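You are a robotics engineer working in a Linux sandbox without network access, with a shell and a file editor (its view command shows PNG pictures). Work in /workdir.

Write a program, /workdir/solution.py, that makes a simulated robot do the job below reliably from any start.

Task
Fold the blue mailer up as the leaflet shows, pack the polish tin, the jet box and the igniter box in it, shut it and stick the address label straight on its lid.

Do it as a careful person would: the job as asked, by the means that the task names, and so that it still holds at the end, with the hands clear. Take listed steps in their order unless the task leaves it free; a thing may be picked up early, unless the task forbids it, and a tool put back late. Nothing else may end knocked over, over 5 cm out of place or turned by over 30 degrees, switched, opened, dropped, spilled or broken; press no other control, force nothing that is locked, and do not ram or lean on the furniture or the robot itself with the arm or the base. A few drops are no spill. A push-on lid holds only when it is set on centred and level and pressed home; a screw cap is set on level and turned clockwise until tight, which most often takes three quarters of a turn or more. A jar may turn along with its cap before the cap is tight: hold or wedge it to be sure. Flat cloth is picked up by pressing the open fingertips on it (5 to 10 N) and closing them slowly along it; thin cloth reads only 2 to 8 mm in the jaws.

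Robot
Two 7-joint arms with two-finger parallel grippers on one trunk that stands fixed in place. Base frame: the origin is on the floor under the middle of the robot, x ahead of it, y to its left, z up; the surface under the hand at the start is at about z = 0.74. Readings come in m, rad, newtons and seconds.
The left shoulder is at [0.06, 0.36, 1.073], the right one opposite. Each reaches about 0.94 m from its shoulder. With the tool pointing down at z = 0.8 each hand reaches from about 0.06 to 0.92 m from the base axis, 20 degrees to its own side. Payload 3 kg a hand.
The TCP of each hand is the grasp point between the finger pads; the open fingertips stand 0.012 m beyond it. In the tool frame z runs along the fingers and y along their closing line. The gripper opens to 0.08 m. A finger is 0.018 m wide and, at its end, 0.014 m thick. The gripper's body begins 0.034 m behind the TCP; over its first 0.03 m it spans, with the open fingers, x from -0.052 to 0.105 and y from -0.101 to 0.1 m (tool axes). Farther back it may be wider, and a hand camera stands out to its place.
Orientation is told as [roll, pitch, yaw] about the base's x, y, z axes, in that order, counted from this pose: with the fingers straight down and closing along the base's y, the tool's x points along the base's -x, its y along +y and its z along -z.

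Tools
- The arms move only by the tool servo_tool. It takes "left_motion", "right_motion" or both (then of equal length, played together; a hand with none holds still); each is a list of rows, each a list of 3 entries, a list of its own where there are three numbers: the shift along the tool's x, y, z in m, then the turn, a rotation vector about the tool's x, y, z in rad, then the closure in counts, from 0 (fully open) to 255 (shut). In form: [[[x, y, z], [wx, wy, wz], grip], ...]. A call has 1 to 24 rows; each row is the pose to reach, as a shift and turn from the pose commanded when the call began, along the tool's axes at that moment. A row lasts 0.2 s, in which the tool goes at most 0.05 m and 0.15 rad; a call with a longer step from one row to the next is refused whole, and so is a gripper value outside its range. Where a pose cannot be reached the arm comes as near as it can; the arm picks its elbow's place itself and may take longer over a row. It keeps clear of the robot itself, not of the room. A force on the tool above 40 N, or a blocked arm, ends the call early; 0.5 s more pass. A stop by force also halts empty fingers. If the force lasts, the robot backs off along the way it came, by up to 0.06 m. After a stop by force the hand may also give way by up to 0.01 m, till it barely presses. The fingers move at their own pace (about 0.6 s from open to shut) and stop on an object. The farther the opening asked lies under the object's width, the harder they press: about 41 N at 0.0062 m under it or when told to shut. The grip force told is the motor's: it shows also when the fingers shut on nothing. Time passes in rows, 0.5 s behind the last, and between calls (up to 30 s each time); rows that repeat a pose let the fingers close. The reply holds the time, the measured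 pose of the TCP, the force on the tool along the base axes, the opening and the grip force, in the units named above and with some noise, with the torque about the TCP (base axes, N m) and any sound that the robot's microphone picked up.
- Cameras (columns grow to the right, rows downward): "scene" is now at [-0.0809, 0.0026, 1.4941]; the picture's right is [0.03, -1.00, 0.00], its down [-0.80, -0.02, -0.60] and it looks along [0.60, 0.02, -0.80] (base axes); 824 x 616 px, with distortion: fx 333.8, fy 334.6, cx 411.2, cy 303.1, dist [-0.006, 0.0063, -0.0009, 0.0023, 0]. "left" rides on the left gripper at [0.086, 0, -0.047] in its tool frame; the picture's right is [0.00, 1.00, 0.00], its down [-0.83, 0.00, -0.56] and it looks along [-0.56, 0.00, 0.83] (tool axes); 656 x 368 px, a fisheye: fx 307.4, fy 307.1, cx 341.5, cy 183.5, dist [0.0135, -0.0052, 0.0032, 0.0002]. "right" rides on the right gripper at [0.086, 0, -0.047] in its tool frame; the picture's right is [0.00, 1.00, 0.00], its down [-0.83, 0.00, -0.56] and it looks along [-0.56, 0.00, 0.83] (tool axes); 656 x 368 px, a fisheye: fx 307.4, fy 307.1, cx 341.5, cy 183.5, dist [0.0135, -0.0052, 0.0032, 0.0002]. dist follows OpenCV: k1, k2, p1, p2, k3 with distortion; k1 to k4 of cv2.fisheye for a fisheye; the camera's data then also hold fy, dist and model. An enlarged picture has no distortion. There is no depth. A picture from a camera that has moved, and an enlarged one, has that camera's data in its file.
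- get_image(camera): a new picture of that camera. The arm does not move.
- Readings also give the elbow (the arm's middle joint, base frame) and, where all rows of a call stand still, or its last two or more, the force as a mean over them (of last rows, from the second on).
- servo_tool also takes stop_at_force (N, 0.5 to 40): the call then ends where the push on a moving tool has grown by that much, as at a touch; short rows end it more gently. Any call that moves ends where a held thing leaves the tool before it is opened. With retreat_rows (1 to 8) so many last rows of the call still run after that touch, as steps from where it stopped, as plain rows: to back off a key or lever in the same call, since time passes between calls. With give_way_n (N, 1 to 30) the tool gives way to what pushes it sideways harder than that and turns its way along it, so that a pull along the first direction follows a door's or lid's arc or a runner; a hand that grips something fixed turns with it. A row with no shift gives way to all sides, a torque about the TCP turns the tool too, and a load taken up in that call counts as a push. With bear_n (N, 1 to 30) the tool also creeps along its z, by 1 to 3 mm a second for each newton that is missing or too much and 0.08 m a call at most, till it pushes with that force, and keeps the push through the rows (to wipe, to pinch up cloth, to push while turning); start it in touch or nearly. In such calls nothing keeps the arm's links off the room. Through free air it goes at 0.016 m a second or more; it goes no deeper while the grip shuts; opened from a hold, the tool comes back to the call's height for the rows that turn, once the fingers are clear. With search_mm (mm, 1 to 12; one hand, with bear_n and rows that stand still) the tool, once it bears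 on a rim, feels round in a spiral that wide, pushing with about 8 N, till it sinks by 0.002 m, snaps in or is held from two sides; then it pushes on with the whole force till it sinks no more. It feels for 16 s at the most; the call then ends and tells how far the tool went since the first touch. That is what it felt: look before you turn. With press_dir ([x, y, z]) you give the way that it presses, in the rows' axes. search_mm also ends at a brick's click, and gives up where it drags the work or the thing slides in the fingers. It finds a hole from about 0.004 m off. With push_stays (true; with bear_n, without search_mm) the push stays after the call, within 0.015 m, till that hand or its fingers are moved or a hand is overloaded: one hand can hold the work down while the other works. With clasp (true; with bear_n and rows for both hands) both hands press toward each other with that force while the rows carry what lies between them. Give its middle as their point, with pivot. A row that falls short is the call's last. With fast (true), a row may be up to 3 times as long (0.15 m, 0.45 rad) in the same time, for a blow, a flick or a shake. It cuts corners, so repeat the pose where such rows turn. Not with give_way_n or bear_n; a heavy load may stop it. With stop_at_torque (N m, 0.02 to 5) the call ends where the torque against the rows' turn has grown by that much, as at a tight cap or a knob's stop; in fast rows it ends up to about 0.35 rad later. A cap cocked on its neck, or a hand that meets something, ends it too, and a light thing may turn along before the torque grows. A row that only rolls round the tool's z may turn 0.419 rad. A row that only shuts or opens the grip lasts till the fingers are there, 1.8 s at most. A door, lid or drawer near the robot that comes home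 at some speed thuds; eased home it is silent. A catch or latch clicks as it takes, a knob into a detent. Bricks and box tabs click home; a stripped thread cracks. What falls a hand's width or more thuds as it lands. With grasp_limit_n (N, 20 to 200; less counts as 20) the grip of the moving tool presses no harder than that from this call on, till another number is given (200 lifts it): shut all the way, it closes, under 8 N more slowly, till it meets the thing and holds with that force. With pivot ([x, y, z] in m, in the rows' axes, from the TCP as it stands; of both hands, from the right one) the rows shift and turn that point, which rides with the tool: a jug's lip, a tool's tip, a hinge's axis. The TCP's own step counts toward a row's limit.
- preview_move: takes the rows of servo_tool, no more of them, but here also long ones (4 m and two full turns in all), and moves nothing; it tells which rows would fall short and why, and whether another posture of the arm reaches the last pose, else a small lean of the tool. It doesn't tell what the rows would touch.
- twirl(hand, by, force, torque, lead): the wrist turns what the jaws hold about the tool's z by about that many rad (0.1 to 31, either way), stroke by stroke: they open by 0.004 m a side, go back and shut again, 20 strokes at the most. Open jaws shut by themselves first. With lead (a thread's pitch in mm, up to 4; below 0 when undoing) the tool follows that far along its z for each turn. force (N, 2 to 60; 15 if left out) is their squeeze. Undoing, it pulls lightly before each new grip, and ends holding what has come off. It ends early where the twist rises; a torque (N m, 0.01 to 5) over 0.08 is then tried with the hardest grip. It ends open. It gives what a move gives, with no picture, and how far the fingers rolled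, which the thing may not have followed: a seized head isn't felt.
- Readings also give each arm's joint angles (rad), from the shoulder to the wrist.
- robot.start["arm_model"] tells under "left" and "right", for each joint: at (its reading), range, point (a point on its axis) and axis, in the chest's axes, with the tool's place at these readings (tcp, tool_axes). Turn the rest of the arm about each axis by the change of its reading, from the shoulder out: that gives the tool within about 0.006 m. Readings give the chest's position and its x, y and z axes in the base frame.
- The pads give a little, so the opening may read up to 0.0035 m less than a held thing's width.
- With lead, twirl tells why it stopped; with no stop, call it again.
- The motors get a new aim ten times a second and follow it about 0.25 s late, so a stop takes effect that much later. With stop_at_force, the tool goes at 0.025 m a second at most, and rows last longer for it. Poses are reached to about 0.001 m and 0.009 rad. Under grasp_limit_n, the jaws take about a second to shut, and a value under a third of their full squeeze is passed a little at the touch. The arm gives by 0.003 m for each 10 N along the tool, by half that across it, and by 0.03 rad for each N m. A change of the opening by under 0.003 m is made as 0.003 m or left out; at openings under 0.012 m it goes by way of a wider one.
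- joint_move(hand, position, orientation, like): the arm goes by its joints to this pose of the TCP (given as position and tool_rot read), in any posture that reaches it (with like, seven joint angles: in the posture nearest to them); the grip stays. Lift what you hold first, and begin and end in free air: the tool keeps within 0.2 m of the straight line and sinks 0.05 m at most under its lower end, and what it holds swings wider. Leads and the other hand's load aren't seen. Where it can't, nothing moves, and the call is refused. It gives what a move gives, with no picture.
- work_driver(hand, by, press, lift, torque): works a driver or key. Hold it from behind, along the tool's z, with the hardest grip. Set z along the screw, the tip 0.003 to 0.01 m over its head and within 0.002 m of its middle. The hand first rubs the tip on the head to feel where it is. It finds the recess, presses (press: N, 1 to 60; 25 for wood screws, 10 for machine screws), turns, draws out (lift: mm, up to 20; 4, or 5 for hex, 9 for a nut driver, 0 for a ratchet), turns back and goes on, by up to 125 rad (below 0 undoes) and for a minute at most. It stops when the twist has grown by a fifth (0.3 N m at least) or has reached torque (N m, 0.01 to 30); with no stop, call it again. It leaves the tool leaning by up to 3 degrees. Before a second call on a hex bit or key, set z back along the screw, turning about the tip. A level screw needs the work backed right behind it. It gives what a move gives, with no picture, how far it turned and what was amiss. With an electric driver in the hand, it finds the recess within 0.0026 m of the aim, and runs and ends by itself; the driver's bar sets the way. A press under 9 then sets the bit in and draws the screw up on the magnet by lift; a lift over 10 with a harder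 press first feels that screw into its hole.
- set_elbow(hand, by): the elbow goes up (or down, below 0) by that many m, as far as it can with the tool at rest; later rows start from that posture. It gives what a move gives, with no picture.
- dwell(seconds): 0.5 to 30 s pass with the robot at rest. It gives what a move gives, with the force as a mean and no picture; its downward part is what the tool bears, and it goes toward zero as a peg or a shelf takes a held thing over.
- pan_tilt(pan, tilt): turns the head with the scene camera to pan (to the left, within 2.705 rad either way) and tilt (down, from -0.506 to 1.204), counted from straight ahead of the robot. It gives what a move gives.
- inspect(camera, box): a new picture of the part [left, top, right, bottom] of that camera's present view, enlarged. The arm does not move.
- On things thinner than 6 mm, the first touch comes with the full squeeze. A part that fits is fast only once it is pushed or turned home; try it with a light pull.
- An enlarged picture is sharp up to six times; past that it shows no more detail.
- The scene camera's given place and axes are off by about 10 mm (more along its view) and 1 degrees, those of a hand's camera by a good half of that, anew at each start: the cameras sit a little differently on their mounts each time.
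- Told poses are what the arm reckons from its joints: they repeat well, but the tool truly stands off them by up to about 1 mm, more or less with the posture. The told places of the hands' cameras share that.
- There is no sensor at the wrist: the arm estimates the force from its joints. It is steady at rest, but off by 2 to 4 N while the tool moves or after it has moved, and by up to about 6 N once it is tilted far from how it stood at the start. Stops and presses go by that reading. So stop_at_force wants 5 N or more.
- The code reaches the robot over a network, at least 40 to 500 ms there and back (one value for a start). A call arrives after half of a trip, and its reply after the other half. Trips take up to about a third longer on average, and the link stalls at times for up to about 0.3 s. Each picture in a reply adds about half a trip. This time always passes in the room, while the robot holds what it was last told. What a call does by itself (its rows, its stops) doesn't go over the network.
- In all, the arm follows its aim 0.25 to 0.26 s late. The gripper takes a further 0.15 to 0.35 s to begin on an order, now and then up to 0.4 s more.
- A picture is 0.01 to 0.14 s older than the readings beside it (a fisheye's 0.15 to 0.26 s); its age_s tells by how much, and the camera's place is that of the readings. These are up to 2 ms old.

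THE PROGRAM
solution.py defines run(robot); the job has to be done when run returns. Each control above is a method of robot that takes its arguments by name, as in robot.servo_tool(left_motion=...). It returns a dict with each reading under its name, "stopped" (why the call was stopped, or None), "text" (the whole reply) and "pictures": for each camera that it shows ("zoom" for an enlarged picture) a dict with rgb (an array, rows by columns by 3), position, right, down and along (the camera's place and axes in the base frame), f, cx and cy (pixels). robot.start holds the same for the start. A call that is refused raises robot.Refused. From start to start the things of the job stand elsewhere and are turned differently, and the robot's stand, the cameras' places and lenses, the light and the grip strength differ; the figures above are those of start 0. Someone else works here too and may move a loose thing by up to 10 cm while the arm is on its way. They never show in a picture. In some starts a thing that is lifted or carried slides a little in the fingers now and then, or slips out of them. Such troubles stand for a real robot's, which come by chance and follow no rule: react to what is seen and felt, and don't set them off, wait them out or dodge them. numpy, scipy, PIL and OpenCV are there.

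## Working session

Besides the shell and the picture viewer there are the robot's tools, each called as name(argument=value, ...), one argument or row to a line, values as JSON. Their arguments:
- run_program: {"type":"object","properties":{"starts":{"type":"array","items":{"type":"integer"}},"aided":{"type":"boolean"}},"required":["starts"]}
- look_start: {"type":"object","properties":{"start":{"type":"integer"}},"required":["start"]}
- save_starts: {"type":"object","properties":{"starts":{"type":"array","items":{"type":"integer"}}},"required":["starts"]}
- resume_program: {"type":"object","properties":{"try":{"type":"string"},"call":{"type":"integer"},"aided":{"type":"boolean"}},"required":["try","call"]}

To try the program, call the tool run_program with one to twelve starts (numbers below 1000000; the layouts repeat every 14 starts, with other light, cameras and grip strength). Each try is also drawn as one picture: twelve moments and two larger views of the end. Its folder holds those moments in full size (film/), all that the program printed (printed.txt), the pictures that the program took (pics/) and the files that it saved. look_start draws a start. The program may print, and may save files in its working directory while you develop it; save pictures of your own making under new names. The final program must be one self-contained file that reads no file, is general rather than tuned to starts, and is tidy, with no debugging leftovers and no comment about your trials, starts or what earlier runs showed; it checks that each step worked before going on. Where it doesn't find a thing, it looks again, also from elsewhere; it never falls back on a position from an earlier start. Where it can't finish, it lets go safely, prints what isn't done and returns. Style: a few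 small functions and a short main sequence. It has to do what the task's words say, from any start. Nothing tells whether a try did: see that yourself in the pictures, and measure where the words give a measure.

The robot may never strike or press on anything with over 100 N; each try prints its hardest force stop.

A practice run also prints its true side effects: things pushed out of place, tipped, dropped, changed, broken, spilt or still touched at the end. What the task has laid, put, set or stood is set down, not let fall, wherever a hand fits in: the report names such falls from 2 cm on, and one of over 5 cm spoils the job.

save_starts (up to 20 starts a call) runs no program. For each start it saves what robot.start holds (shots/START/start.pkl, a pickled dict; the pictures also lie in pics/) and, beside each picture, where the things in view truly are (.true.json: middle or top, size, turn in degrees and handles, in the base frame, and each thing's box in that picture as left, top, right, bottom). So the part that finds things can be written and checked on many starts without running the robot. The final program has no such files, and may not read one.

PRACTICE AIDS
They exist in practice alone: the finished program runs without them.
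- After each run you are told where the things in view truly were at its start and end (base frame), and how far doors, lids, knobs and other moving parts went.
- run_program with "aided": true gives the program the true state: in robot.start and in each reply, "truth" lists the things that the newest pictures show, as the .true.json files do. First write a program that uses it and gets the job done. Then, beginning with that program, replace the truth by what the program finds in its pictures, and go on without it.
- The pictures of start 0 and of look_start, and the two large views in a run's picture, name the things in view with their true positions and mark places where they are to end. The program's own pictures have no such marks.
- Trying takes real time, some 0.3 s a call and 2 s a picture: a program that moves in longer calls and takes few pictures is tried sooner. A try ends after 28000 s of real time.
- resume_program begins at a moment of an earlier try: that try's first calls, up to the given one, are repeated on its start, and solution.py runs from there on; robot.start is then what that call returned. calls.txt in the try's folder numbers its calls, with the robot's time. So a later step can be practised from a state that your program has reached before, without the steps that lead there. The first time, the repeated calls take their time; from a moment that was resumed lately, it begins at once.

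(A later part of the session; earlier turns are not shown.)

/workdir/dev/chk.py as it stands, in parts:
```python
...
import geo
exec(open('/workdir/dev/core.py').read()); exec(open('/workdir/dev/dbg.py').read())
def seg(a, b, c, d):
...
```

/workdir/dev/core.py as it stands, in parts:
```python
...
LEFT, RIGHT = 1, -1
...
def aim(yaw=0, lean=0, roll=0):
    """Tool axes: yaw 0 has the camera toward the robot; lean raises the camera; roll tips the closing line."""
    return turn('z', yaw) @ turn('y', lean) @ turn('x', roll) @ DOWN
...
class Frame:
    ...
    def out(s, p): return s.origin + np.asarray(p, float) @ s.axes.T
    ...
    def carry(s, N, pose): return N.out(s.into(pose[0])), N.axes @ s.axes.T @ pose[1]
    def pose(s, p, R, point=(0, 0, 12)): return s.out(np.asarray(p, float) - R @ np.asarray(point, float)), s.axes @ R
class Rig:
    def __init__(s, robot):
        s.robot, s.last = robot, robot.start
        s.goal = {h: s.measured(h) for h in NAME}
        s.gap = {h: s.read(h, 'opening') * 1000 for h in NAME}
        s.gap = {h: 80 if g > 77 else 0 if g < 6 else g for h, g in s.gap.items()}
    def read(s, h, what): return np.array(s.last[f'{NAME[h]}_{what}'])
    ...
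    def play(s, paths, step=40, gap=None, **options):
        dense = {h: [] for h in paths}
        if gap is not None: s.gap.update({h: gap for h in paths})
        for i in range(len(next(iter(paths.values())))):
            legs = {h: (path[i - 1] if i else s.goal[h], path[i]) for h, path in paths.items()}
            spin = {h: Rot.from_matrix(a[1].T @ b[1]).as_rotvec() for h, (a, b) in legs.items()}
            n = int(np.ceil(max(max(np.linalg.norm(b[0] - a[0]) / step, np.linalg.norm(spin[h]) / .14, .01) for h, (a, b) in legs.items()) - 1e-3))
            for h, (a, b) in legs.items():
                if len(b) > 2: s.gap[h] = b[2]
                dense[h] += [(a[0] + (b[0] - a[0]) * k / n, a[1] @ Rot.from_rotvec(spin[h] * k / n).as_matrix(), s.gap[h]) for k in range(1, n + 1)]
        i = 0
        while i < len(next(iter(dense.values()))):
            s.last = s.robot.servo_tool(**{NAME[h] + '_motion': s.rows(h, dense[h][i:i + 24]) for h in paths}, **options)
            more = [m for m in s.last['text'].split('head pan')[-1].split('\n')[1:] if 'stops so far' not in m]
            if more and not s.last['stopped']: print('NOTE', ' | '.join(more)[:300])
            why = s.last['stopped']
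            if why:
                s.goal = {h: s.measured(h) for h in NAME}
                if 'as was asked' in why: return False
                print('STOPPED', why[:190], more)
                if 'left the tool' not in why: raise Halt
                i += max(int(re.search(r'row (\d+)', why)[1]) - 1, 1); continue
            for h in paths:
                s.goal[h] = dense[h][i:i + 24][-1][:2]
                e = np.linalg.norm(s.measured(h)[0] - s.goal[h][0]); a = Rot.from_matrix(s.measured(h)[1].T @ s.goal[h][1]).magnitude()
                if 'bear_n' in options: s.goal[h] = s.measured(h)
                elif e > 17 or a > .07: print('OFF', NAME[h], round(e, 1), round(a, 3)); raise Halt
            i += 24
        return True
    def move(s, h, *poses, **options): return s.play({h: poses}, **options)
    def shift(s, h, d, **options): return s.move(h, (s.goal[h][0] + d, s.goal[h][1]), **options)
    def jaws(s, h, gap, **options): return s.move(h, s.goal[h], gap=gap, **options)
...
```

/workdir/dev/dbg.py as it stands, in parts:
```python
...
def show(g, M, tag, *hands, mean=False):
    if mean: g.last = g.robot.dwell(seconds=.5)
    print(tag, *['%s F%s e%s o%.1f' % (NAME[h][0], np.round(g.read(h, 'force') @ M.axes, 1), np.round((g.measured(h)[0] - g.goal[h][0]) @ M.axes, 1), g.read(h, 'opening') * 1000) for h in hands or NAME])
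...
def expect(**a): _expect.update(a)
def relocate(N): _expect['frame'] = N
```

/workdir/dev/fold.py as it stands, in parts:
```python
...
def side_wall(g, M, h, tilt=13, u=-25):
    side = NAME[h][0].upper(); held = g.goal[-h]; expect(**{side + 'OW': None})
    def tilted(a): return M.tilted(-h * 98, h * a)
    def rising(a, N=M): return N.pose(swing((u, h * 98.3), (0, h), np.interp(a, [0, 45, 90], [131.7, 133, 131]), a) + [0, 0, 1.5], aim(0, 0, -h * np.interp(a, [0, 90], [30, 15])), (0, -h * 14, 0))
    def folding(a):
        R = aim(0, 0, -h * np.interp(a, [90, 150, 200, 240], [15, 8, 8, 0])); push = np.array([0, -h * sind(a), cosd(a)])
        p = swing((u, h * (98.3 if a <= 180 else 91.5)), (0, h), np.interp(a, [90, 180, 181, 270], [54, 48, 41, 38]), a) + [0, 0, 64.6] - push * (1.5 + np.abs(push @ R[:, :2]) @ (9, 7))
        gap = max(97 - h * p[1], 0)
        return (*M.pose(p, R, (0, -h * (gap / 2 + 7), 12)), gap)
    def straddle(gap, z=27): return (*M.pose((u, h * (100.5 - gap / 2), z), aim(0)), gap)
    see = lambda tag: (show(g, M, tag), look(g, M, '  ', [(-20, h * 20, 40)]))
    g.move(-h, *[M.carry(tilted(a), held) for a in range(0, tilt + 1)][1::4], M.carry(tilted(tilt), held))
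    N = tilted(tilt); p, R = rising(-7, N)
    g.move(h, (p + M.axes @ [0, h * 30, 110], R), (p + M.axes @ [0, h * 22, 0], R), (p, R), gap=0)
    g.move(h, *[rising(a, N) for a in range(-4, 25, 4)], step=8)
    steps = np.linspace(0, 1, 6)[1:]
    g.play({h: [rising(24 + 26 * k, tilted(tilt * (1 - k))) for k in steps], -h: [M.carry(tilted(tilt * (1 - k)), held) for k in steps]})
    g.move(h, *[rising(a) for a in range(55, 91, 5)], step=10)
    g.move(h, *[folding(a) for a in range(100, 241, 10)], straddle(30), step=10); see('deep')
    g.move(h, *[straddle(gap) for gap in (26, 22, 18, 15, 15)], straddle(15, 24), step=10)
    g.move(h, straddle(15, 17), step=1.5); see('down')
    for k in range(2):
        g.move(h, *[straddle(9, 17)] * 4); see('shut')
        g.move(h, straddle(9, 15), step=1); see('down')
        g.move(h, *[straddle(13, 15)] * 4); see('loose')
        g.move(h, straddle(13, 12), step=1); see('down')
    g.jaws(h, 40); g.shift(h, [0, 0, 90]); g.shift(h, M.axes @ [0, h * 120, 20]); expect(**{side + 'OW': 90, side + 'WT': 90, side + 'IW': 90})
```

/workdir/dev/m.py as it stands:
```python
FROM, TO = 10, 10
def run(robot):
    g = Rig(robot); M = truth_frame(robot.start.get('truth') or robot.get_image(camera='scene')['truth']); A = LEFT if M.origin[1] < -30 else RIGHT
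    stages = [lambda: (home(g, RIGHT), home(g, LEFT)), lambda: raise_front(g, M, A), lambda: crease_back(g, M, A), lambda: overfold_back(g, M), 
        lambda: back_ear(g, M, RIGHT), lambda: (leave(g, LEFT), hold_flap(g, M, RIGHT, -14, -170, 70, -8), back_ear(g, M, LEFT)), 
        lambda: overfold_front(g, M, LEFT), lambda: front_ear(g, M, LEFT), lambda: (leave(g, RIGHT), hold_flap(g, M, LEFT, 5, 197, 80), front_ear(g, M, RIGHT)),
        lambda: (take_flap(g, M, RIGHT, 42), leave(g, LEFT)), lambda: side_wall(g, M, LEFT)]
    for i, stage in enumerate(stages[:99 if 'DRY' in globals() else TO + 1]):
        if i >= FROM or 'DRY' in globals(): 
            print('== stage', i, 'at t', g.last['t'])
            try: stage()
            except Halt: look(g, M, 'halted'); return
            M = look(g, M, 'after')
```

resume_program(
  try="062_start0",
  call=105,
  aided=true,
)

```text
start 0: the program ran to its end; ended at 225 s after 33 calls; force stops 0; side effects: kit box flap is still touched; picture: runs/069_start0/film.png
truly, at the start (base frame, m): blue mailer middle [0.424, 0.026, 0.741], turned -85.0 degrees; polish tin middle [0.383, 0.353, 0.757], turned -48.0 degrees; blue mailer inside top [0.428, 0.027, 0.743], turned -85.0 degrees; jet box middle [0.42, 0.427, 0.757], turned 4.0 degrees; igniter box middle [0.484, 0.385, 0.757], turned -91.0 degrees; address label middle [0.516, -0.352, 0.815], turned -70.0 degrees; spares board middle [0.492, 0.386, 0.744], turned -87.0 degrees; blue mailer back wall middle [0.517, 0.034, 0.741], turned to -0.0 degrees (shut 90.0, open 0.0); blue mailer right back ear middle [0.526, -0.088, 0.741], turned to 0.0 degrees (shut 90.0, open 0.0); blue mailer right outer wall middle [0.435, -0.103, 0.741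], turned to 0.0 degrees (shut 90.0, open 0.0); blue mailer right wall top middle [0.438, -0.138, 0.741], turned to 0.0 degrees (shut 90.0, open 0.0); blue mailer right lid wing middle [0.618, -0.069, 0.741], turned to 0.0 degrees (shut 90.0, open 0.0); blue mailer lid middle [0.608, 0.041, 0.741], turned to -0.0 degrees (shut 90.0, open 0.0); blue mailer right inner wall middle [0.44, -0.172, 0.741], turned to 0.0 degrees (shut 90.0, open 0.0); blue mailer front wall middle [0.332, 0.019, 0.741], turned to 0.0 degrees (shut 90.0, open 0.0); blue mailer right front ear middle [0.343, -0.103, 0.741], turned to -0.0 degrees (shut 90.0, open 0.0)
truly, at the end (base frame, m): blue mailer middle [0.501, 0.027, 0.742], turned -84.0 degrees; polish tin middle [0.383, 0.353, 0.757], turned -48.0 degrees; blue mailer inside top [0.505, 0.027, 0.743], turned -84.0 degrees; jet box middle [0.42, 0.427, 0.757], turned 4.0 degrees; igniter box middle [0.484, 0.385, 0.757], turned -91.0 degrees; address label middle [0.516, -0.352, 0.815], turned -70.0 degrees; blue mailer tuck flap middle [0.565, 0.032, 0.953], turned to 0.6 degrees (shut 90.0, open 0.0); blue mailer lid middle [0.565, 0.032, 0.865], turned to 2.6 degrees (shut 90.0, open 0.0); blue mailer right lid wing middle [0.576, -0.077, 0.865], turned to 0.0 degrees (shut 90.0, open 0.0); blue mailer left wall top middle [0.487, 0.163, 0.795], turned to 38.8 degrees (shut 90.0, open 0.0); blue mailer left inner wall middle [0.49, 0.135, 0.812], turned to 63.9 degrees (shut 90.0, open 0.0); blue mailer left lid wing middle [0.554, 0.142, 0.866], turned to 0.6 degrees (shut 90.0, open 0.0); blue mailer left outer wall middle [0.489, 0.144, 0.767], turned to 51.5 degrees (shut 90.0, open 0.0); blue mailer left front ear middle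 [0.452, 0.118, 0.777], turned to 87.3 degrees (shut 90.0, open 0.0); blue mailer left back ear middle [0.527, 0.125, 0.774], turned to 89.5 degrees (shut 90.0, open 0.0); blue mailer right back ear middle [0.545, -0.064, 0.773], turned to 91.6 degrees (shut 90.0, open 0.0)
truly, parts that move: blue mailer back wall turns from 90 (shut) to 0 (open) degrees: -0 at the start, -0 to 88.4 on the way, 87.2 at the end; blue mailer right back ear turns from 90 (shut) to 0 (open) degrees: 0 at the start, 0 to 91.7 on the way, 91.6 at the end; blue mailer right outer wall turns from 90 (shut) to 0 (open) degrees: 0 at the start, 0 to 0 on the way, 0 at the end; blue mailer right wall top turns from 90 (shut) to 0 (open) degrees: 0 at the start, 0 to 0 on the way, 0 at the end; blue mailer right lid wing turns from 90 (shut) to 0 (open) degrees: 0 at the start, 0 to 0 on the way, 0 at the end; blue mailer lid turns from 90 (shut) to 0 (open) degrees: -0 at the start, -0 to 3.2 on the way, 2.6 at the end; blue mailer right inner wall turns from 90 (shut) to 0 (open) degrees: 0 at the start, 0 to 0 on the way, 0 at the end; blue mailer front wall turns from 90 (shut) to 0 (open) degrees: 0 at the start, 0 to 83.2 on the way, 80.7 at the end
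== stage 10 at t 185.2
deep l F[ 0.1  1.5 -0.4] e[0.7 0.3 0.5] o28.9 r F[ 0.2 -3.5  7.1] e[ 0.6 -0.4  0.1] o2.6
   [ 1. -0.  2.] y0 t0 BW=87.8 FW=81.4 LBE=90.2 LFE=89.3 LIW=88.4 LOW=88.7 LWT=66.3 lid=3.0
STOPPED stopped in row 5 (left hand): the held thing left the tool; the commanded pose is now the measured one ['stopped in row 5 (left hand): the held thing left the tool; the commanded pose is now the measured one']
down l F[-1.2  0.2 10.1] e[ 0.9 -0.6  4.8] o16.3 r F[ 0.  -1.5  0.3] e[-0.3  0.  -0.1] o2.6
   [ 1. -0.  1.] y0 t0 BW=88.0 FW=82.7 LBE=89.8 LFE=91.1 LIW=102.8 LOW=90.2 LWT=69.3 lid=3.0
shut l F[-2.3 -4.9 10.6] e[ 1.2 -2.1  4.7] o12.6 r F[0.2 0.8 0.6] e[-0.5  0.5 -0.2] o2.6
   [ 1. -0.  1.] y0 t0 BW=88.1 FW=82.9 LBE=89.5 LFE=89.7 LIW=104.5 LOW=89.6 LWT=70.6 lid=2.8
down l F[-3.5 -2.3 16.6] e[ 1.2 -2.   6.7] o12.3 r F[0.4 1.2 0. ] e[-0.6  0.5 -0.2] o2.6
   [ 1. -0.  1.] y0 t0 BW=88.1 FW=83.0 LBE=89.5 LFE=89.7 LIW=105.0 LOW=89.6 LWT=70.4 lid=2.8
loose l F[-2.4  2.5 18.3] e[ 1.2 -0.5  6.7] o13.5 r F[0.  0.3 0.3] e[-0.6  0.4 -0.2] o2.6
   [ 1. -0.  1.] y0 t0 BW=88.1 FW=83.0 LBE=89.6 LFE=90.2 LIW=105.3 LOW=89.9 LWT=70.3 lid=2.8
down l F[-4.4  1.6 23.6] e[ 1.4 -0.4  9.6] o13.4 r F[ 0.1  0.1 -0.3] e[-0.7  0.4 -0.2] o2.6
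   [ 1. -0.  1.] y0 t0 BW=88.2 FW=83.0 LBE=89.6 LFE=89.9 LIW=104.9 LOW=89.7 LWT=70.6 lid=2.7
shut l F[-1.6 -2.7 11.6] e[ 1.2 -1.6  4.9] o10.9 r F[0.4 0.8 0.4] e[-0.5  0.4 -0.2] o2.6
   [ 1. -0.  1.] y0 t0 BW=88.2 FW=83.1 LBE=89.6 LFE=89.8 LIW=108.0 LOW=89.8 LWT=69.6 lid=2.6
down l F[-4.  -0.1 19.7] e[ 1.2 -1.5  6.9] o10.8 r F[ 0.8  0.5 -0.3] e[-0.6  0.4 -0.2] o2.6
   [ 1. -0.  1.] y0 t0 BW=88.2 FW=83.1 LBE=89.6 LFE=89.8 LIW=108.2 LOW=89.8 LWT=69.6 lid=2.6
loose l F[-3.4  2.3 18.1] e[ 1.4 -0.2  6.8] o12.7 r F[ 0.7  0.  -0.4] e[-0.6  0.3 -0.2] o2.6
   [ 1. -0.  1.] y0 t0 BW=88.2 FW=83.1 LBE=90.0 LFE=90.9 LIW=108.6 LOW=90.4 LWT=69.2 lid=2.6
down l F[-5.5  4.  24.1] e[ 1.5 -0.4  9.7] o12.7 r F[ 0.5 -0.6 -0.3] e[-0.6  0.3 -0.2] o2.6
   [ 1. -0.  1.] y0 t0 BW=88.2 FW=83.2 LBE=90.1 LFE=90.9 LIW=108.5 LOW=90.4 LWT=69.3 lid=2.7
after [-2.  1.  2.] y0 t0 BW=87.2 LBE=89.5 LFE=87.3 LIW=63.9 LLW=0.6 LOW=51.5 LWT=38.8 lid=2.6 RBE=91.6 TF=0.6
```

```bash
cd /workdir; python3 - <<'E'
s=open('dev/fold.py').read()
a=s.index("    g.move(h, *[straddle(gap) for gap in (26"); b=s.index("    g.jaws(h, 40); g.shift(h, [0, 0, 90])")
s=s[:a]+'''    for shut in (10, 9):
        g.move(h, *[straddle(gap, 26) for gap in (22, 18, 15, 15, 15, shut, shut, shut, shut, shut)], step=10); see('shut')
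        g.move(h, straddle(shut, 17), step=1.5); see('down')
        g.move(h, straddle(shut, 13), step=1); see('down')
        g.move(h, *[straddle(13, 13)] * 4); see('loose')
        g.move(h, straddle(13, 26), step=3); see('up')
'''+s[b:]
open('dev/fold.py','w').write(s)
E
./mk dev/fold.py dev/m.py
```

```text
(no output)
```

resume_program(
  try="062_start0",
  call=105,
  aided=true,
)

```text
start 0: the program ran to its end; ended at 222 s after 29 calls; force stops 1, the hardest at 40 N; side effects: kit box flap is still touched; picture: runs/070_start0/film.png
truly, at the start (base frame, m): blue mailer middle [0.424, 0.026, 0.741], turned -85.0 degrees; polish tin middle [0.383, 0.353, 0.757], turned -48.0 degrees; blue mailer inside top [0.428, 0.027, 0.743], turned -85.0 degrees; jet box middle [0.42, 0.427, 0.757], turned 4.0 degrees; igniter box middle [0.484, 0.385, 0.757], turned -91.0 degrees; address label middle [0.516, -0.352, 0.815], turned -70.0 degrees; spares board middle [0.492, 0.386, 0.744], turned -87.0 degrees; blue mailer back wall middle [0.517, 0.034, 0.741], turned to -0.0 degrees (shut 90.0, open 0.0); blue mailer right back ear middle [0.526, -0.088, 0.741], turned to 0.0 degrees (shut 90.0, open 0.0); blue mailer right outer wall middle [0.435, -0.103, 0.741], turned to 0.0 degrees (shut 90.0, open 0.0); blue mailer right wall top middle [0.438, -0.138, 0.741], turned to 0.0 degrees (shut 90.0, open 0.0); blue mailer right lid wing middle [0.618, -0.069, 0.741], turned to 0.0 degrees (shut 90.0, open 0.0); blue mailer lid middle [0.608, 0.041, 0.741], turned to -0.0 degrees (shut 90.0, open 0.0); blue mailer right inner wall middle [0.44, -0.172, 0.741], turned to 0.0 degrees (shut 90.0, open 0.0); blue mailer front wall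 middle [0.332, 0.019, 0.741], turned to 0.0 degrees (shut 90.0, open 0.0); blue mailer right front ear middle [0.343, -0.103, 0.741], turned to -0.0 degrees (shut 90.0, open 0.0)
truly, at the end (base frame, m): blue mailer middle [0.504, 0.026, 0.742], turned -84.0 degrees; polish tin middle [0.383, 0.353, 0.757], turned -48.0 degrees; blue mailer inside top [0.508, 0.026, 0.743], turned -84.0 degrees; jet box middle [0.42, 0.427, 0.757], turned 4.0 degrees; igniter box middle [0.484, 0.385, 0.757], turned -91.0 degrees; address label middle [0.516, -0.352, 0.815], turned -70.0 degrees; blue mailer left front ear middle [0.46, 0.117, 0.773], turned to 89.5 degrees (shut 90.0, open 0.0); blue mailer left inner wall middle [0.495, 0.117, 0.773], turned to 86.8 degrees (shut 90.0, open 0.0); blue mailer left outer wall middle [0.494, 0.124, 0.773], turned to 89.6 degrees (shut 90.0, open 0.0); blue mailer left wall top middle [0.495, 0.121, 0.804], turned to 92.6 degrees (shut 90.0, open 0.0); blue mailer tuck flap middle [0.566, 0.032, 0.952], turned to 0.3 degrees (shut 90.0, open 0.0); blue mailer left back ear middle [0.529, 0.124, 0.772], turned to 89.5 degrees (shut 90.0, open 0.0); blue mailer front wall middle [0.442, 0.02, 0.773], turned to 87.9 degrees (shut 90.0, open 0.0); blue mailer lid middle [0.566, 0.032, 0.865], turned to 1.2 degrees (shut 90.0, open 0.0); blue mailer right lid wing middle [0.577, -0.078, 0.866], turned to 0.0 degrees (shut 90.0, open 0.0); blue mailer back wall middle [0.566, 0.032, 0.773], turned to 89.0 degrees (shut 90.0, open 0.0)
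truly, parts that move: blue mailer back wall turns from 90 (shut) to 0 (open) degrees: -0 at the start, -0 to 89 on the way, 89 at the end; blue mailer right back ear turns from 90 (shut) to 0 (open) degrees: 0 at the start, 0 to 91.7 on the way, 91.7 at the end; blue mailer right outer wall turns from 90 (shut) to 0 (open) degrees: 0 at the start, 0 to 0 on the way, 0 at the end; blue mailer right wall top turns from 90 (shut) to 0 (open) degrees: 0 at the start, 0 to 0 on the way, 0 at the end; blue mailer right lid wing turns from 90 (shut) to 0 (open) degrees: 0 at the start, 0 to 0 on the way, 0 at the end; blue mailer lid turns from 90 (shut) to 0 (open) degrees: -0 at the start, -0 to 3.1 on the way, 1.2 at the end; blue mailer right inner wall turns from 90 (shut) to 0 (open) degrees: 0 at the start, 0 to 0 on the way, 0 at the end; blue mailer front wall turns from 90 (shut) to 0 (open) degrees: 0 at the start, 0 to 87.9 on the way, 87.9 at the end
 -0.4] e[0.7 0.3 0.5] o28.9 r F[ 0.2 -3.5  7.1] e[ 0.6 -0.4  0.1] o2.6
   [ 1. -0.  2.] y0 t0 BW=87.8 FW=81.4 LBE=90.2 LFE=89.3 LIW=88.4 LOW=88.7 LWT=66.3 lid=3.0
STOPPED stopped in row 10 (left hand): the held thing left the tool; the commanded pose is now the measured one ['stopped in row 10 (left hand): the held thing left the tool; the commanded pose is now the measured one']
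shut l F[-0.8 -0.8 -1.9] e[ 0.3 -0.5  0.4] o9.4 r F[ 1.2 -0.2  0.7] e[-0.1 -0.1  0.1] o2.6
   [ 1. -0.  2.] y0 t0 BW=87.9 FW=82.7 LBE=89.7 LFE=89.9 LIW=114.6 LOW=90.2 LWT=65.1 lid=2.8
down l F[-3.4  1.8 12.4] e[ 0.5 -0.2  5.1] o9.4 r F[0.9 0.1 0.6] e[-0.3  0.   0.1] o2.6
   [ 1. -0.  1.] y0 t0 BW=88.1 FW=82.9 LBE=89.7 LFE=89.7 LIW=112.7 LOW=90.1 LWT=67.0 lid=2.6
down l F[-3.4  2.8 23. ] e[ 0.6 -0.4  8.6] o9.7 r F[1.2 0.5 0.3] e[-0.5  0.1  0.1] o2.6
   [ 1. -0.  1.] y0 t0 BW=88.1 FW=83.2 LBE=89.7 LFE=89.7 LIW=107.4 LOW=90.1 LWT=71.9 lid=2.6
NOTE heard: click, click
loose l F[-1.2  2.3 16.7] e[ 0.7 -0.1  7.4] o12.9 r F[ 1.   0.1 -0.3] e[-0.4 -0.1  0.1] o2.6
   [ 1. -0.  1.] y0 t0 BW=88.1 FW=83.8 LBE=90.2 LFE=90.1 LIW=98.8 LOW=90.4 LWT=80.4 lid=2.5
up l F[-0.2 -0.9 -1.8] e[0.2 0.3 0.2] o12.9 r F[1.1 0.3 0.7] e[-0.1 -0.1  0.2] o2.6
   [ 1. -0.  2.] y0 t0 BW=88.4 FW=87.8 LBE=89.5 LFE=89.5 LIW=97.7 LOW=89.6 LWT=81.6 lid=1.9
STOPPED stopped in row 10 (left hand): the held thing left the tool; the commanded pose is now the measured one ['stopped in row 10 (left hand): the held thing left the tool; the commanded pose is now the measured one']
shut l F[-0.6 -1.6 -0.1] e[ 0.1 -0.3  0.3] o9.1 r F[1.3 1.1 0.8] e[-0.1  0.3  0. ] o2.6
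   [1. 1. 2.] y0 t0 BW=88.7 FW=87.8 LBE=89.6 LFE=89.5 LIW=98.9 LOW=89.7 LWT=81.5 lid=1.5
down l F[-6.4  1.  24.6] e[ 0.1 -0.5  9.2] o9.1 r F[1.4 1.6 1. ] e[-0.5  0.3  0. ] o2.6
   [ 1. -0.  1.] y0 t0 BW=88.8 FW=87.8 LBE=89.5 LFE=89.5 LIW=98.9 LOW=89.7 LWT=81.5 lid=1.6
down l F[-9.3  2.4 36.1] e[ 0.2 -0.7 13.2] o9.1 r F[1.4 1.1 0.4] e[-0.9  0.5  0.1] o2.6
   [ 1. -0.  1.] y0 t0 BW=88.8 FW=87.9 LBE=89.6 LFE=89.6 LIW=98.9 LOW=90.0 LWT=81.5 lid=1.6
STOPPED stopped in row 3 (left hand): the force on the tool passed its limit at 40 N (the readings are from after the stop); the commanded pose is now the measured one ['stopped in row 3 (left hand): the force on the tool passed its limit at 40 N (the readings are from after the stop); the commanded pose is now the measured one']
halted [ 1. -0.  2.] y0 t0 BW=89.0 FW=87.9 LBE=89.5 LFE=89.5 LIW=86.8 LOW=89.6 LWT=92.6 lid=1.1
```

```bash
cd /workdir
python3 - <<'E'
s=open('dev/fold.py').read()
a=s.index("    g.move(h, *[folding(a) for a in range(100, 241, 10)]")
s=s[:a]+'''    g.move(h, *[folding(a) for a in range(100, 241, 10)], straddle(30), step=10); see('deep')
    for shut in (10, 9, 11):
        g.move(h, *[straddle(gap, 26) for gap in (22, 18, 15, 15, 15, shut, shut, shut, shut, shut)], step=10); g.clicks = 0
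        g.move(h, straddle(shut, 22), step=4); g.move(h, straddle(shut, 13), *[straddle(13, 13)] * 4, step=1.5); see('pressed')
        if g.clicks or 'DRY' in globals(): break
        g.move(h, straddle(13, 26), step=3)
    g.move(h, straddle(13, 11), step=1); see('seated')
    g.move(h, straddle(13, 22), *[straddle(40, 24)] * 2, straddle(40, 100), M.pose((u - 20, h * 200, 150), aim(0)), step=20); expect(**{side + 'OW': 90, side + 'WT': 90, side + 'IW': 90, 'FW': 90})
def drop_flap(g, M, h):
    R = aim(-90 * h, -25)
    g.move(h, M.pose((61.5, h * 48, 208), R), step=3); g.jaws(h, 50); g.move(h, M.pose((61.5, h * 75, 270), R), M.pose((20, h * 260, 270), aim(-60 * h)))
def grip_flap(g, M, h, v=48):
    R = aim(-90 * h, -25)
    g.move(h, M.pose((20, h * 200, 270), aim(-60 * h)), M.pose((60, h * (v + 27), 270), R), M.pose((60, h * v, 207), R), gap=50)
    g.jaws(h, 0); g.shift(h, [0, 0, -3.5]); show(g, M, 'flap')
def carry_box(g, M, h, N):
    p, R = g.goal[h]; q, Q = M.carry(N, g.goal[h]); up = np.array([0, 0, 11]); relocate(N)
    g.move(h, (p + up, R), (q + up, Q), (q + up / 2, Q), step=15); g.move(h, (q, Q), step=2)
'''
open('dev/fold.py','w').write(s)
s=open('dev/core.py').read()
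s=s.replace("            why = s.last['stopped']\n","            why = s.last['stopped']; s.clicks += s.last['text'].count('click')\n").replace("s.robot, s.last = robot, robot.start","s.robot, s.last, s.clicks = robot, robot.start, 0").replace("print('STOPPED', why[:190], more)","print('STOPPED', why[:70])")
open('dev/core.py','w').write(s)
s=open('dev/m.py').read()
s=s.replace("lambda: side_wall(g, M, LEFT)]","""lambda: side_wall(g, M, LEFT), lambda: drop_flap(g, M, RIGHT),
        lambda: (grip_flap(g, M, LEFT), carry_box(g, M, LEFT, Frame(M.out((0, 80, 0)), M.yaw))), lambda: side_wall(g, M, RIGHT), lambda: drop_flap(g, M, LEFT)]""")
open('dev/m.py','w').write(s)
E
sed -i 's/^FROM, TO = .*/FROM, TO = 10, 14/' dev/m.py; ./mk dev/fold.py dev/m.py; python3 dev/dry.py 0 8 13 4 3 12 | grep "side_wall\|_flap\|calls\|carry"
```

```text
<lambda>:283>side_wall:262 l body/LFE -5  in 0,3,4,8,12,13
<lambda>:283>side_wall:265 l body/LFE -7  in 0,3,4,8,12,13
<lambda>:284>side_wall:262 r body/RFE -2  in 0,3,4,8,12,13
<lambda>:284>side_wall:265 r body/RFE -4  in 0,3,4,8,12,13
<lambda>:284>side_wall:254 r body/address label -1  in 12
calls, rows (115, 919)
```

resume_program(
  try="062_start0",
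  call=105,
  aided=true,
)

```text
start 0: the program ran to its end; ended at 211 s after 14 calls; force stops 1, the hardest at 40 N; side effects: kit box flap is still touched; kit box left inner is still touched; kit box left roll is still touched; picture: runs/071_start0/film.png
truly, at the start (base frame, m): blue mailer middle [0.424, 0.026, 0.741], turned -85.0 degrees; polish tin middle [0.383, 0.353, 0.757], turned -48.0 degrees; blue mailer inside top [0.428, 0.027, 0.743], turned -85.0 degrees; jet box middle [0.42, 0.427, 0.757], turned 4.0 degrees; igniter box middle [0.484, 0.385, 0.757], turned -91.0 degrees; address label middle [0.516, -0.352, 0.815], turned -70.0 degrees; spares board middle [0.492, 0.386, 0.744], turned -87.0 degrees; blue mailer back wall middle [0.517, 0.034, 0.741], turned to -0.0 degrees (shut 90.0, open 0.0); blue mailer right back ear middle [0.526, -0.088, 0.741], turned to 0.0 degrees (shut 90.0, open 0.0); blue mailer right outer wall middle [0.435, -0.103, 0.741], turned to 0.0 degrees (shut 90.0, open 0.0); blue mailer right wall top middle [0.438, -0.138, 0.741], turned to 0.0 degrees (shut 90.0, open 0.0); blue mailer right lid wing middle [0.618, -0.069, 0.741], turned to 0.0 degrees (shut 90.0, open 0.0); blue mailer lid middle [0.608, 0.041, 0.741], turned to -0.0 degrees (shut 90.0, open 0.0); blue mailer right inner wall middle [0.44, -0.172, 0.741], turned to 0.0 degrees (shut 90.0, open 0.0); blue mailer front wall middle [0.332, 0.019, 0.741], turned to 0.0 degrees (shut 90.0, open 0.0); blue mailer right front ear middle [0.343, -0.103, 0.741], turned to -0.0 degrees (shut 90.0, open 0.0)
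truly, at the end (base frame, m): blue mailer middle [0.504, 0.026, 0.742], turned -85.0 degrees; polish tin middle [0.383, 0.353, 0.757], turned -48.0 degrees; blue mailer inside top [0.508, 0.026, 0.743], turned -85.0 degrees; jet box middle [0.42, 0.427, 0.757], turned 4.0 degrees; igniter box middle [0.484, 0.385, 0.757], turned -91.0 degrees; address label middle [0.516, -0.352, 0.815], turned -70.0 degrees; blue mailer left front ear middle [0.457, 0.117, 0.775], turned to 89.5 degrees (shut 90.0, open 0.0); blue mailer left inner wall middle [0.495, 0.115, 0.776], turned to 108.1 degrees (shut 90.0, open 0.0); blue mailer left outer wall middle [0.494, 0.124, 0.773], turned to 89.7 degrees (shut 90.0, open 0.0); blue mailer left wall top middle [0.495, 0.121, 0.806], turned to 67.6 degrees (shut 90.0, open 0.0); blue mailer tuck flap middle [0.566, 0.032, 0.952], turned to -0.1 degrees (shut 90.0, open 0.0); blue mailer left back ear middle [0.53, 0.124, 0.773], turned to 89.6 degrees (shut 90.0, open 0.0); blue mailer front wall middle [0.439, 0.02, 0.773], turned to 83.0 degrees (shut 90.0, open 0.0); blue mailer lid middle [0.567, 0.032, 0.864], turned to 2.5 degrees (shut 90.0, open 0.0); blue mailer right lid wing middle [0.577, -0.078, 0.865], turned to 0.0 degrees (shut 90.0, open 0.0); blue mailer back wall middle [0.566, 0.032, 0.773], turned to 88.0 degrees (shut 90.0, open 0.0)
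truly, parts that move: blue mailer back wall turns from 90 (shut) to 0 (open) degrees: -0 at the start, -0 to 88.1 on the way, 88 at the end; blue mailer right back ear turns from 90 (shut) to 0 (open) degrees: 0 at the start, 0 to 91.7 on the way, 91.7 at the end; blue mailer right outer wall turns from 90 (shut) to 0 (open) degrees: 0 at the start, 0 to 0 on the way, 0 at the end; blue mailer right wall top turns from 90 (shut) to 0 (open) degrees: 0 at the start, 0 to 0 on the way, 0 at the end; blue mailer right lid wing turns from 90 (shut) to 0 (open) degrees: 0 at the start, 0 to 0 on the way, 0 at the end; blue mailer lid turns from 90 (shut) to 0 (open) degrees: -0 at the start, -0 to 3 on the way, 2.5 at the end; blue mailer right inner wall turns from 90 (shut) to 0 (open) degrees: 0 at the start, 0 to 0 on the way, 0 at the end; blue mailer front wall turns from 90 (shut) to 0 (open) degrees: 0 at the start, 0 to 83 on the way, 83 at the end
== stage 10 at t 185.2
deep l F[-1.4  0.9 -0.4] e[0.1 0.3 0.6] o29.6 r F[ 0.7 -1.7  6.8] e[ 0.3 -0.6  0.3] o2.6
   [ 1. -0.  2.] y0 t0 BW=87.7 FW=81.5 LBE=90.3 LFE=89.3 LIW=87.1 LOW=88.6 LWT=66.8 lid=3.0
STOPPED stopped in row 8 (left hand): the held thing left the tool; the comman
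STOPPED stopped in row 9 (left hand): the force on the tool passed its limit a
halted [ 1. -0.  2.] y-1 t0 BW=88.0 FW=83.0 LBE=89.6 LFE=89.5 LIW=108.1 LOW=89.7 LWT=67.6 lid=2.5
```

```bash
cd /workdir; python3 - <<'E'
s=open('dev/fold.py').read()
a=s.index("    for shut in (10, 9, 11):"); b=s.index("    g.move(h, straddle(13, 22), *[straddle(40")
s=s[:a]+'''    for z in (16.5, 18.5, 15):
        g.move(h, *[straddle(gap, 26) for gap in (22, 18, 14, 14, 14)], straddle(14, 23), step=10); g.clicks = 0
        g.move(h, straddle(14, z), step=1.5); see('loaded')
        g.move(h, *[straddle(0, z)] * 5); see('shut')
        g.move(h, straddle(0, 14.5), *[straddle(13, 14.5)] * 4, step=1.5); see('loose')
        g.move(h, straddle(13, 11.5), step=1); see('seated')
        if g.clicks or 'DRY' in globals(): break
'''+s[b:]
open('dev/fold.py','w').write(s)
E
./mk dev/fold.py dev/m.py
```

```text
(no output)
```

resume_program(
  try="062_start0",
  call=105,
  aided=true,
)

```text
start 0: the program ran to its end; ended at 278 s after 66 calls; force stops 0; side effects: none; picture: runs/072_start0/film.png
truly, at the start (base frame, m): blue mailer middle [0.424, 0.026, 0.741], turned -85.0 degrees; polish tin middle [0.383, 0.353, 0.757], turned -48.0 degrees; blue mailer inside top [0.428, 0.027, 0.743], turned -85.0 degrees; jet box middle [0.42, 0.427, 0.757], turned 4.0 degrees; igniter box middle [0.484, 0.385, 0.757], turned -91.0 degrees; address label middle [0.516, -0.352, 0.815], turned -70.0 degrees; spares board middle [0.492, 0.386, 0.744], turned -87.0 degrees; blue mailer back wall middle [0.517, 0.034, 0.741], turned to -0.0 degrees (shut 90.0, open 0.0); blue mailer right back ear middle [0.526, -0.088, 0.741], turned to 0.0 degrees (shut 90.0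, open 0.0); blue mailer right outer wall middle [0.435, -0.103, 0.741], turned to 0.0 degrees (shut 90.0, open 0.0); blue mailer right wall top middle [0.438, -0.138, 0.741], turned to 0.0 degrees (shut 90.0, open 0.0); blue mailer right lid wing middle [0.618, -0.069, 0.741], turned to 0.0 degrees (shut 90.0, open 0.0); blue mailer lid middle [0.608, 0.041, 0.741], turned to -0.0 degrees (shut 90.0, open 0.0); blue mailer right inner wall middle [0.44, -0.172, 0.741], turned to 0.0 degrees (shut 90.0, open 0.0); blue mailer front wall middle [0.332, 0.019, 0.741], turned to 0.0 degrees (shut 90.0, open 0.0); blue mailer right front ear middle [0.343, -0.103, 0.741], turned to -0.0 degrees (shut 90.0, open 0.0)
truly, at the end (base frame, m): blue mailer middle [0.495, 0.104, 0.741], turned -84.0 degrees; polish tin middle [0.383, 0.353, 0.757], turned -48.0 degrees; blue mailer inside top [0.499, 0.105, 0.743], turned -84.0 degrees; jet box middle [0.42, 0.427, 0.757], turned 4.0 degrees; igniter box middle [0.484, 0.385, 0.757], turned -91.0 degrees; address label middle [0.516, -0.352, 0.815], turned -70.0 degrees; blue mailer right lid wing middle [0.568, 0.001, 0.865], turned to 0.0 degrees (shut 90.0, open 0.0); blue mailer right wall top middle [0.505, 0.009, 0.804], turned to 90.5 degrees (shut 90.0, open 0.0); blue mailer right outer wall middle [0.506, 0.006, 0.773], turned to 89.6 degrees (shut 90.0, open 0.0); blue mailer right inner wall middle [0.505, 0.013, 0.773], turned to 88.8 degrees (shut 90.0, open 0.0); blue mailer left lid wing middle [0.545, 0.22, 0.865], turned to 0.6 degrees (shut 90.0, open 0.0); blue mailer lid middle [0.557, 0.111, 0.864], turned to 0.6 degrees (shut 90.0, open 0.0); blue mailer tuck flap middle [0.556, 0.111, 0.952], turned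 to -0.6 degrees (shut 90.0, open 0.0); blue mailer front wall middle [0.434, 0.098, 0.773], turned to 89.3 degrees (shut 90.0, open 0.0); blue mailer back wall middle [0.557, 0.111, 0.773], turned to 89.6 degrees (shut 90.0, open 0.0); blue mailer left wall top middle [0.485, 0.199, 0.805], turned to 87.4 degrees (shut 90.0, open 0.0)
truly, parts that move: blue mailer back wall turns from 90 (shut) to 0 (open) degrees: -0 at the start, -0 to 89.6 on the way, 89.6 at the end; blue mailer right back ear turns from 90 (shut) to 0 (open) degrees: 0 at the start, 0 to 91.7 on the way, 89.5 at the end; blue mailer right outer wall turns from 90 (shut) to 0 (open) degrees: 0 at the start, 0 to 90.5 on the way, 89.6 at the end; blue mailer right wall top turns from 90 (shut) to 0 (open) degrees: 0 at the start, -0.4 to 98.1 on the way, 90.5 at the end; blue mailer right lid wing turns from 90 (shut) to 0 (open) degrees: 0 at the start, 0 to 0 on the way, 0 at the end; blue mailer lid turns from 90 (shut) to 0 (open) degrees: -0 at the start, -0 to 3.1 on the way, 0.6 at the end; blue mailer right inner wall turns from 90 (shut) to 0 (open) degrees: 0 at the start, 0 to 106 on the way, 88.8 at the end; blue mailer front wall turns from 90 (shut) to 0 (open) degrees: 0 at the start, 0 to 89.3 on the way, 89.3 at the end
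aded l F[-3.2 -0.7 10.3] e[ 0.1 -0.9  3.8] o14.0 r F[ 0.2 -0.7  0. ] e[-0.6 -0.2  0. ] o2.6
   [0. 0. 1.] y0 t0 BW=88.3 FW=82.8 LBE=89.6 LFE=89.5 LIW=108.0 LOW=89.7 LWT=66.0 lid=1.8
shut l F[-0.3 -5.9  5.4] e[ 0.3 -3.5  3.2] o8.8 r F[ 0.7  4.1 -0.7] e[-0.7  1.5  0.1] o2.6
   [-1.  2.  1.] y-1 t0 BW=87.6 FW=83.3 LBE=89.6 LFE=89.6 LIW=108.2 LOW=89.9 LWT=72.0 lid=2.5
NOTE heard: click, click
loose l F[-1.7  4.9 15.2] e[0.9 0.8 5.8] o12.9 r F[ 0.5  2.8 -1.5] e[-0.8  0.5 -0.1] o2.6
   [-1.  1.  1.] y-1 t0 BW=87.7 FW=86.3 LBE=90.7 LFE=90.9 LIW=96.1 LOW=90.5 LWT=83.2 lid=2.4
seated l F[-3.3  6.7 21. ] e[1.  0.5 8.2] o12.9 r F[ 0.4  2.7 -1.2] e[-0.9  0.5 -0.1] o2.6
   [-1.  1.  1.] y-1 t0 BW=87.8 FW=86.5 LBE=90.6 LFE=90.6 LIW=91.2 LOW=90.5 LWT=88.7 lid=2.4
after [-0. -1.  2.] y0 t0 BW=89.0 LBE=89.5 LFE=89.5 LIW=91.7 LLW=0.6 LOW=89.6 LWT=87.6 lid=1.0 RBE=91.5
== stage 11 at t 227.5
after (lid at 89.6) [-1. -1.  1.] y0 t0 FW=87.8 LBE=89.5 LFE=89.5 LIW=91.7 LLW=0.6 LOW=89.6 LWT=87.6 lid=1.1
== stage 12 at t 231.8
flap l F[-1.7  0.5  6.8] e[ 0.9 -0.1  3.5] o2.6 r F[-0.5 -0.6  0.3] e[-0.3 -0.1  0.4] o50.4
after [-2. 81.  2.] y0 t0 BW=89.1 FW=87.8 LBE=89.5 LFE=89.5 LIW=91.7 LOW=89.6 LWT=87.6 lid=1.3
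== stage 13 at t 241.2
deep l F[0.1 0.5 7.3] e[0.9 0.4 3.2] o2.6 r F[1.2 1.  1.9] e[-0.6 -0.3 -0.4] o29.1
   [0. 0. 2.] y0 t0 BW=89.1 FW=87.9 LLW=0.6 lid=1.1 RBE=89.5 RFE=89.5 RIW=55.1 ROW=88.9 RWT=98.1
loaded l F[-1.8 -0.8  6.8] e[ 0.4 -0.3  2.9] o2.6 r F[-4.3  0.3 26.8] e[ 0.6  1.3 11.2] o16.3
   (lid at 89.6) [ 1. -1.  1.] y0 t0 FW=87.9 LLW=0.6 lid=1.6 RBE=89.6 RFE=89.6 RIW=92.8 ROW=90.0 RWT=76.4
shut l F[-1.4 -1.4  6.6] e[ 0.5 -0.7  2.9] o2.6 r F[-1.5  8.4 21.1] e[ 0.8  4.4 10.2] o9.0
   (lid at 90.0) [ 2. -1.  1.] y0 t0 FW=87.4 LLW=0.6 lid=1.8 RBE=89.6 RFE=89.6 RIW=106.0 ROW=89.8 RWT=74.2 TF=-0.7
NOTE heard: click, click
loose l F[-1.1 -0.9  5.8] e[ 0.6 -0.6  2.9] o2.6 r F[-2.1 -7.2 13.7] e[ 0.9 -2.6  5.1] o13.0
   (lid at 90.0) [ 2. -1.  1.] y0 t0 FW=88.8 LLW=0.6 lid=1.7 RBE=90.2 RFE=90.1 RIW=88.6 ROW=90.4 RWT=90.7 TF=-0.6
seated l F[-0.9 -0.8  5.5] e[ 0.5 -0.6  2.9] o2.6 r F[-5.  -8.8 21.2] e[ 1.  -2.4  8. ] o13.0
   (lid at 90.0) [ 2. -1.  1.] y0 t0 FW=88.9 LLW=0.6 lid=1.7 RBE=91.0 RFE=90.8 RIW=88.6 ROW=90.5 RWT=90.7 TF=-0.6
after [ 2. -0.  2.] y0 t0 BW=89.6 LLW=0.6 LWT=87.4 lid=1.3 RBE=89.5 RFE=89.5 RIW=88.8 ROW=89.6 RWT=90.5 TF=-0.6
== stage 14 at t 272.7
after [ 1. -0.  1.] y0 t0 BW=89.6 FW=89.3 LLW=0.6 lid=0.6 RBE=89.5 RFE=89.5 RIW=88.8 ROW=89.6 RWT=90.5 TF=-0.6
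```

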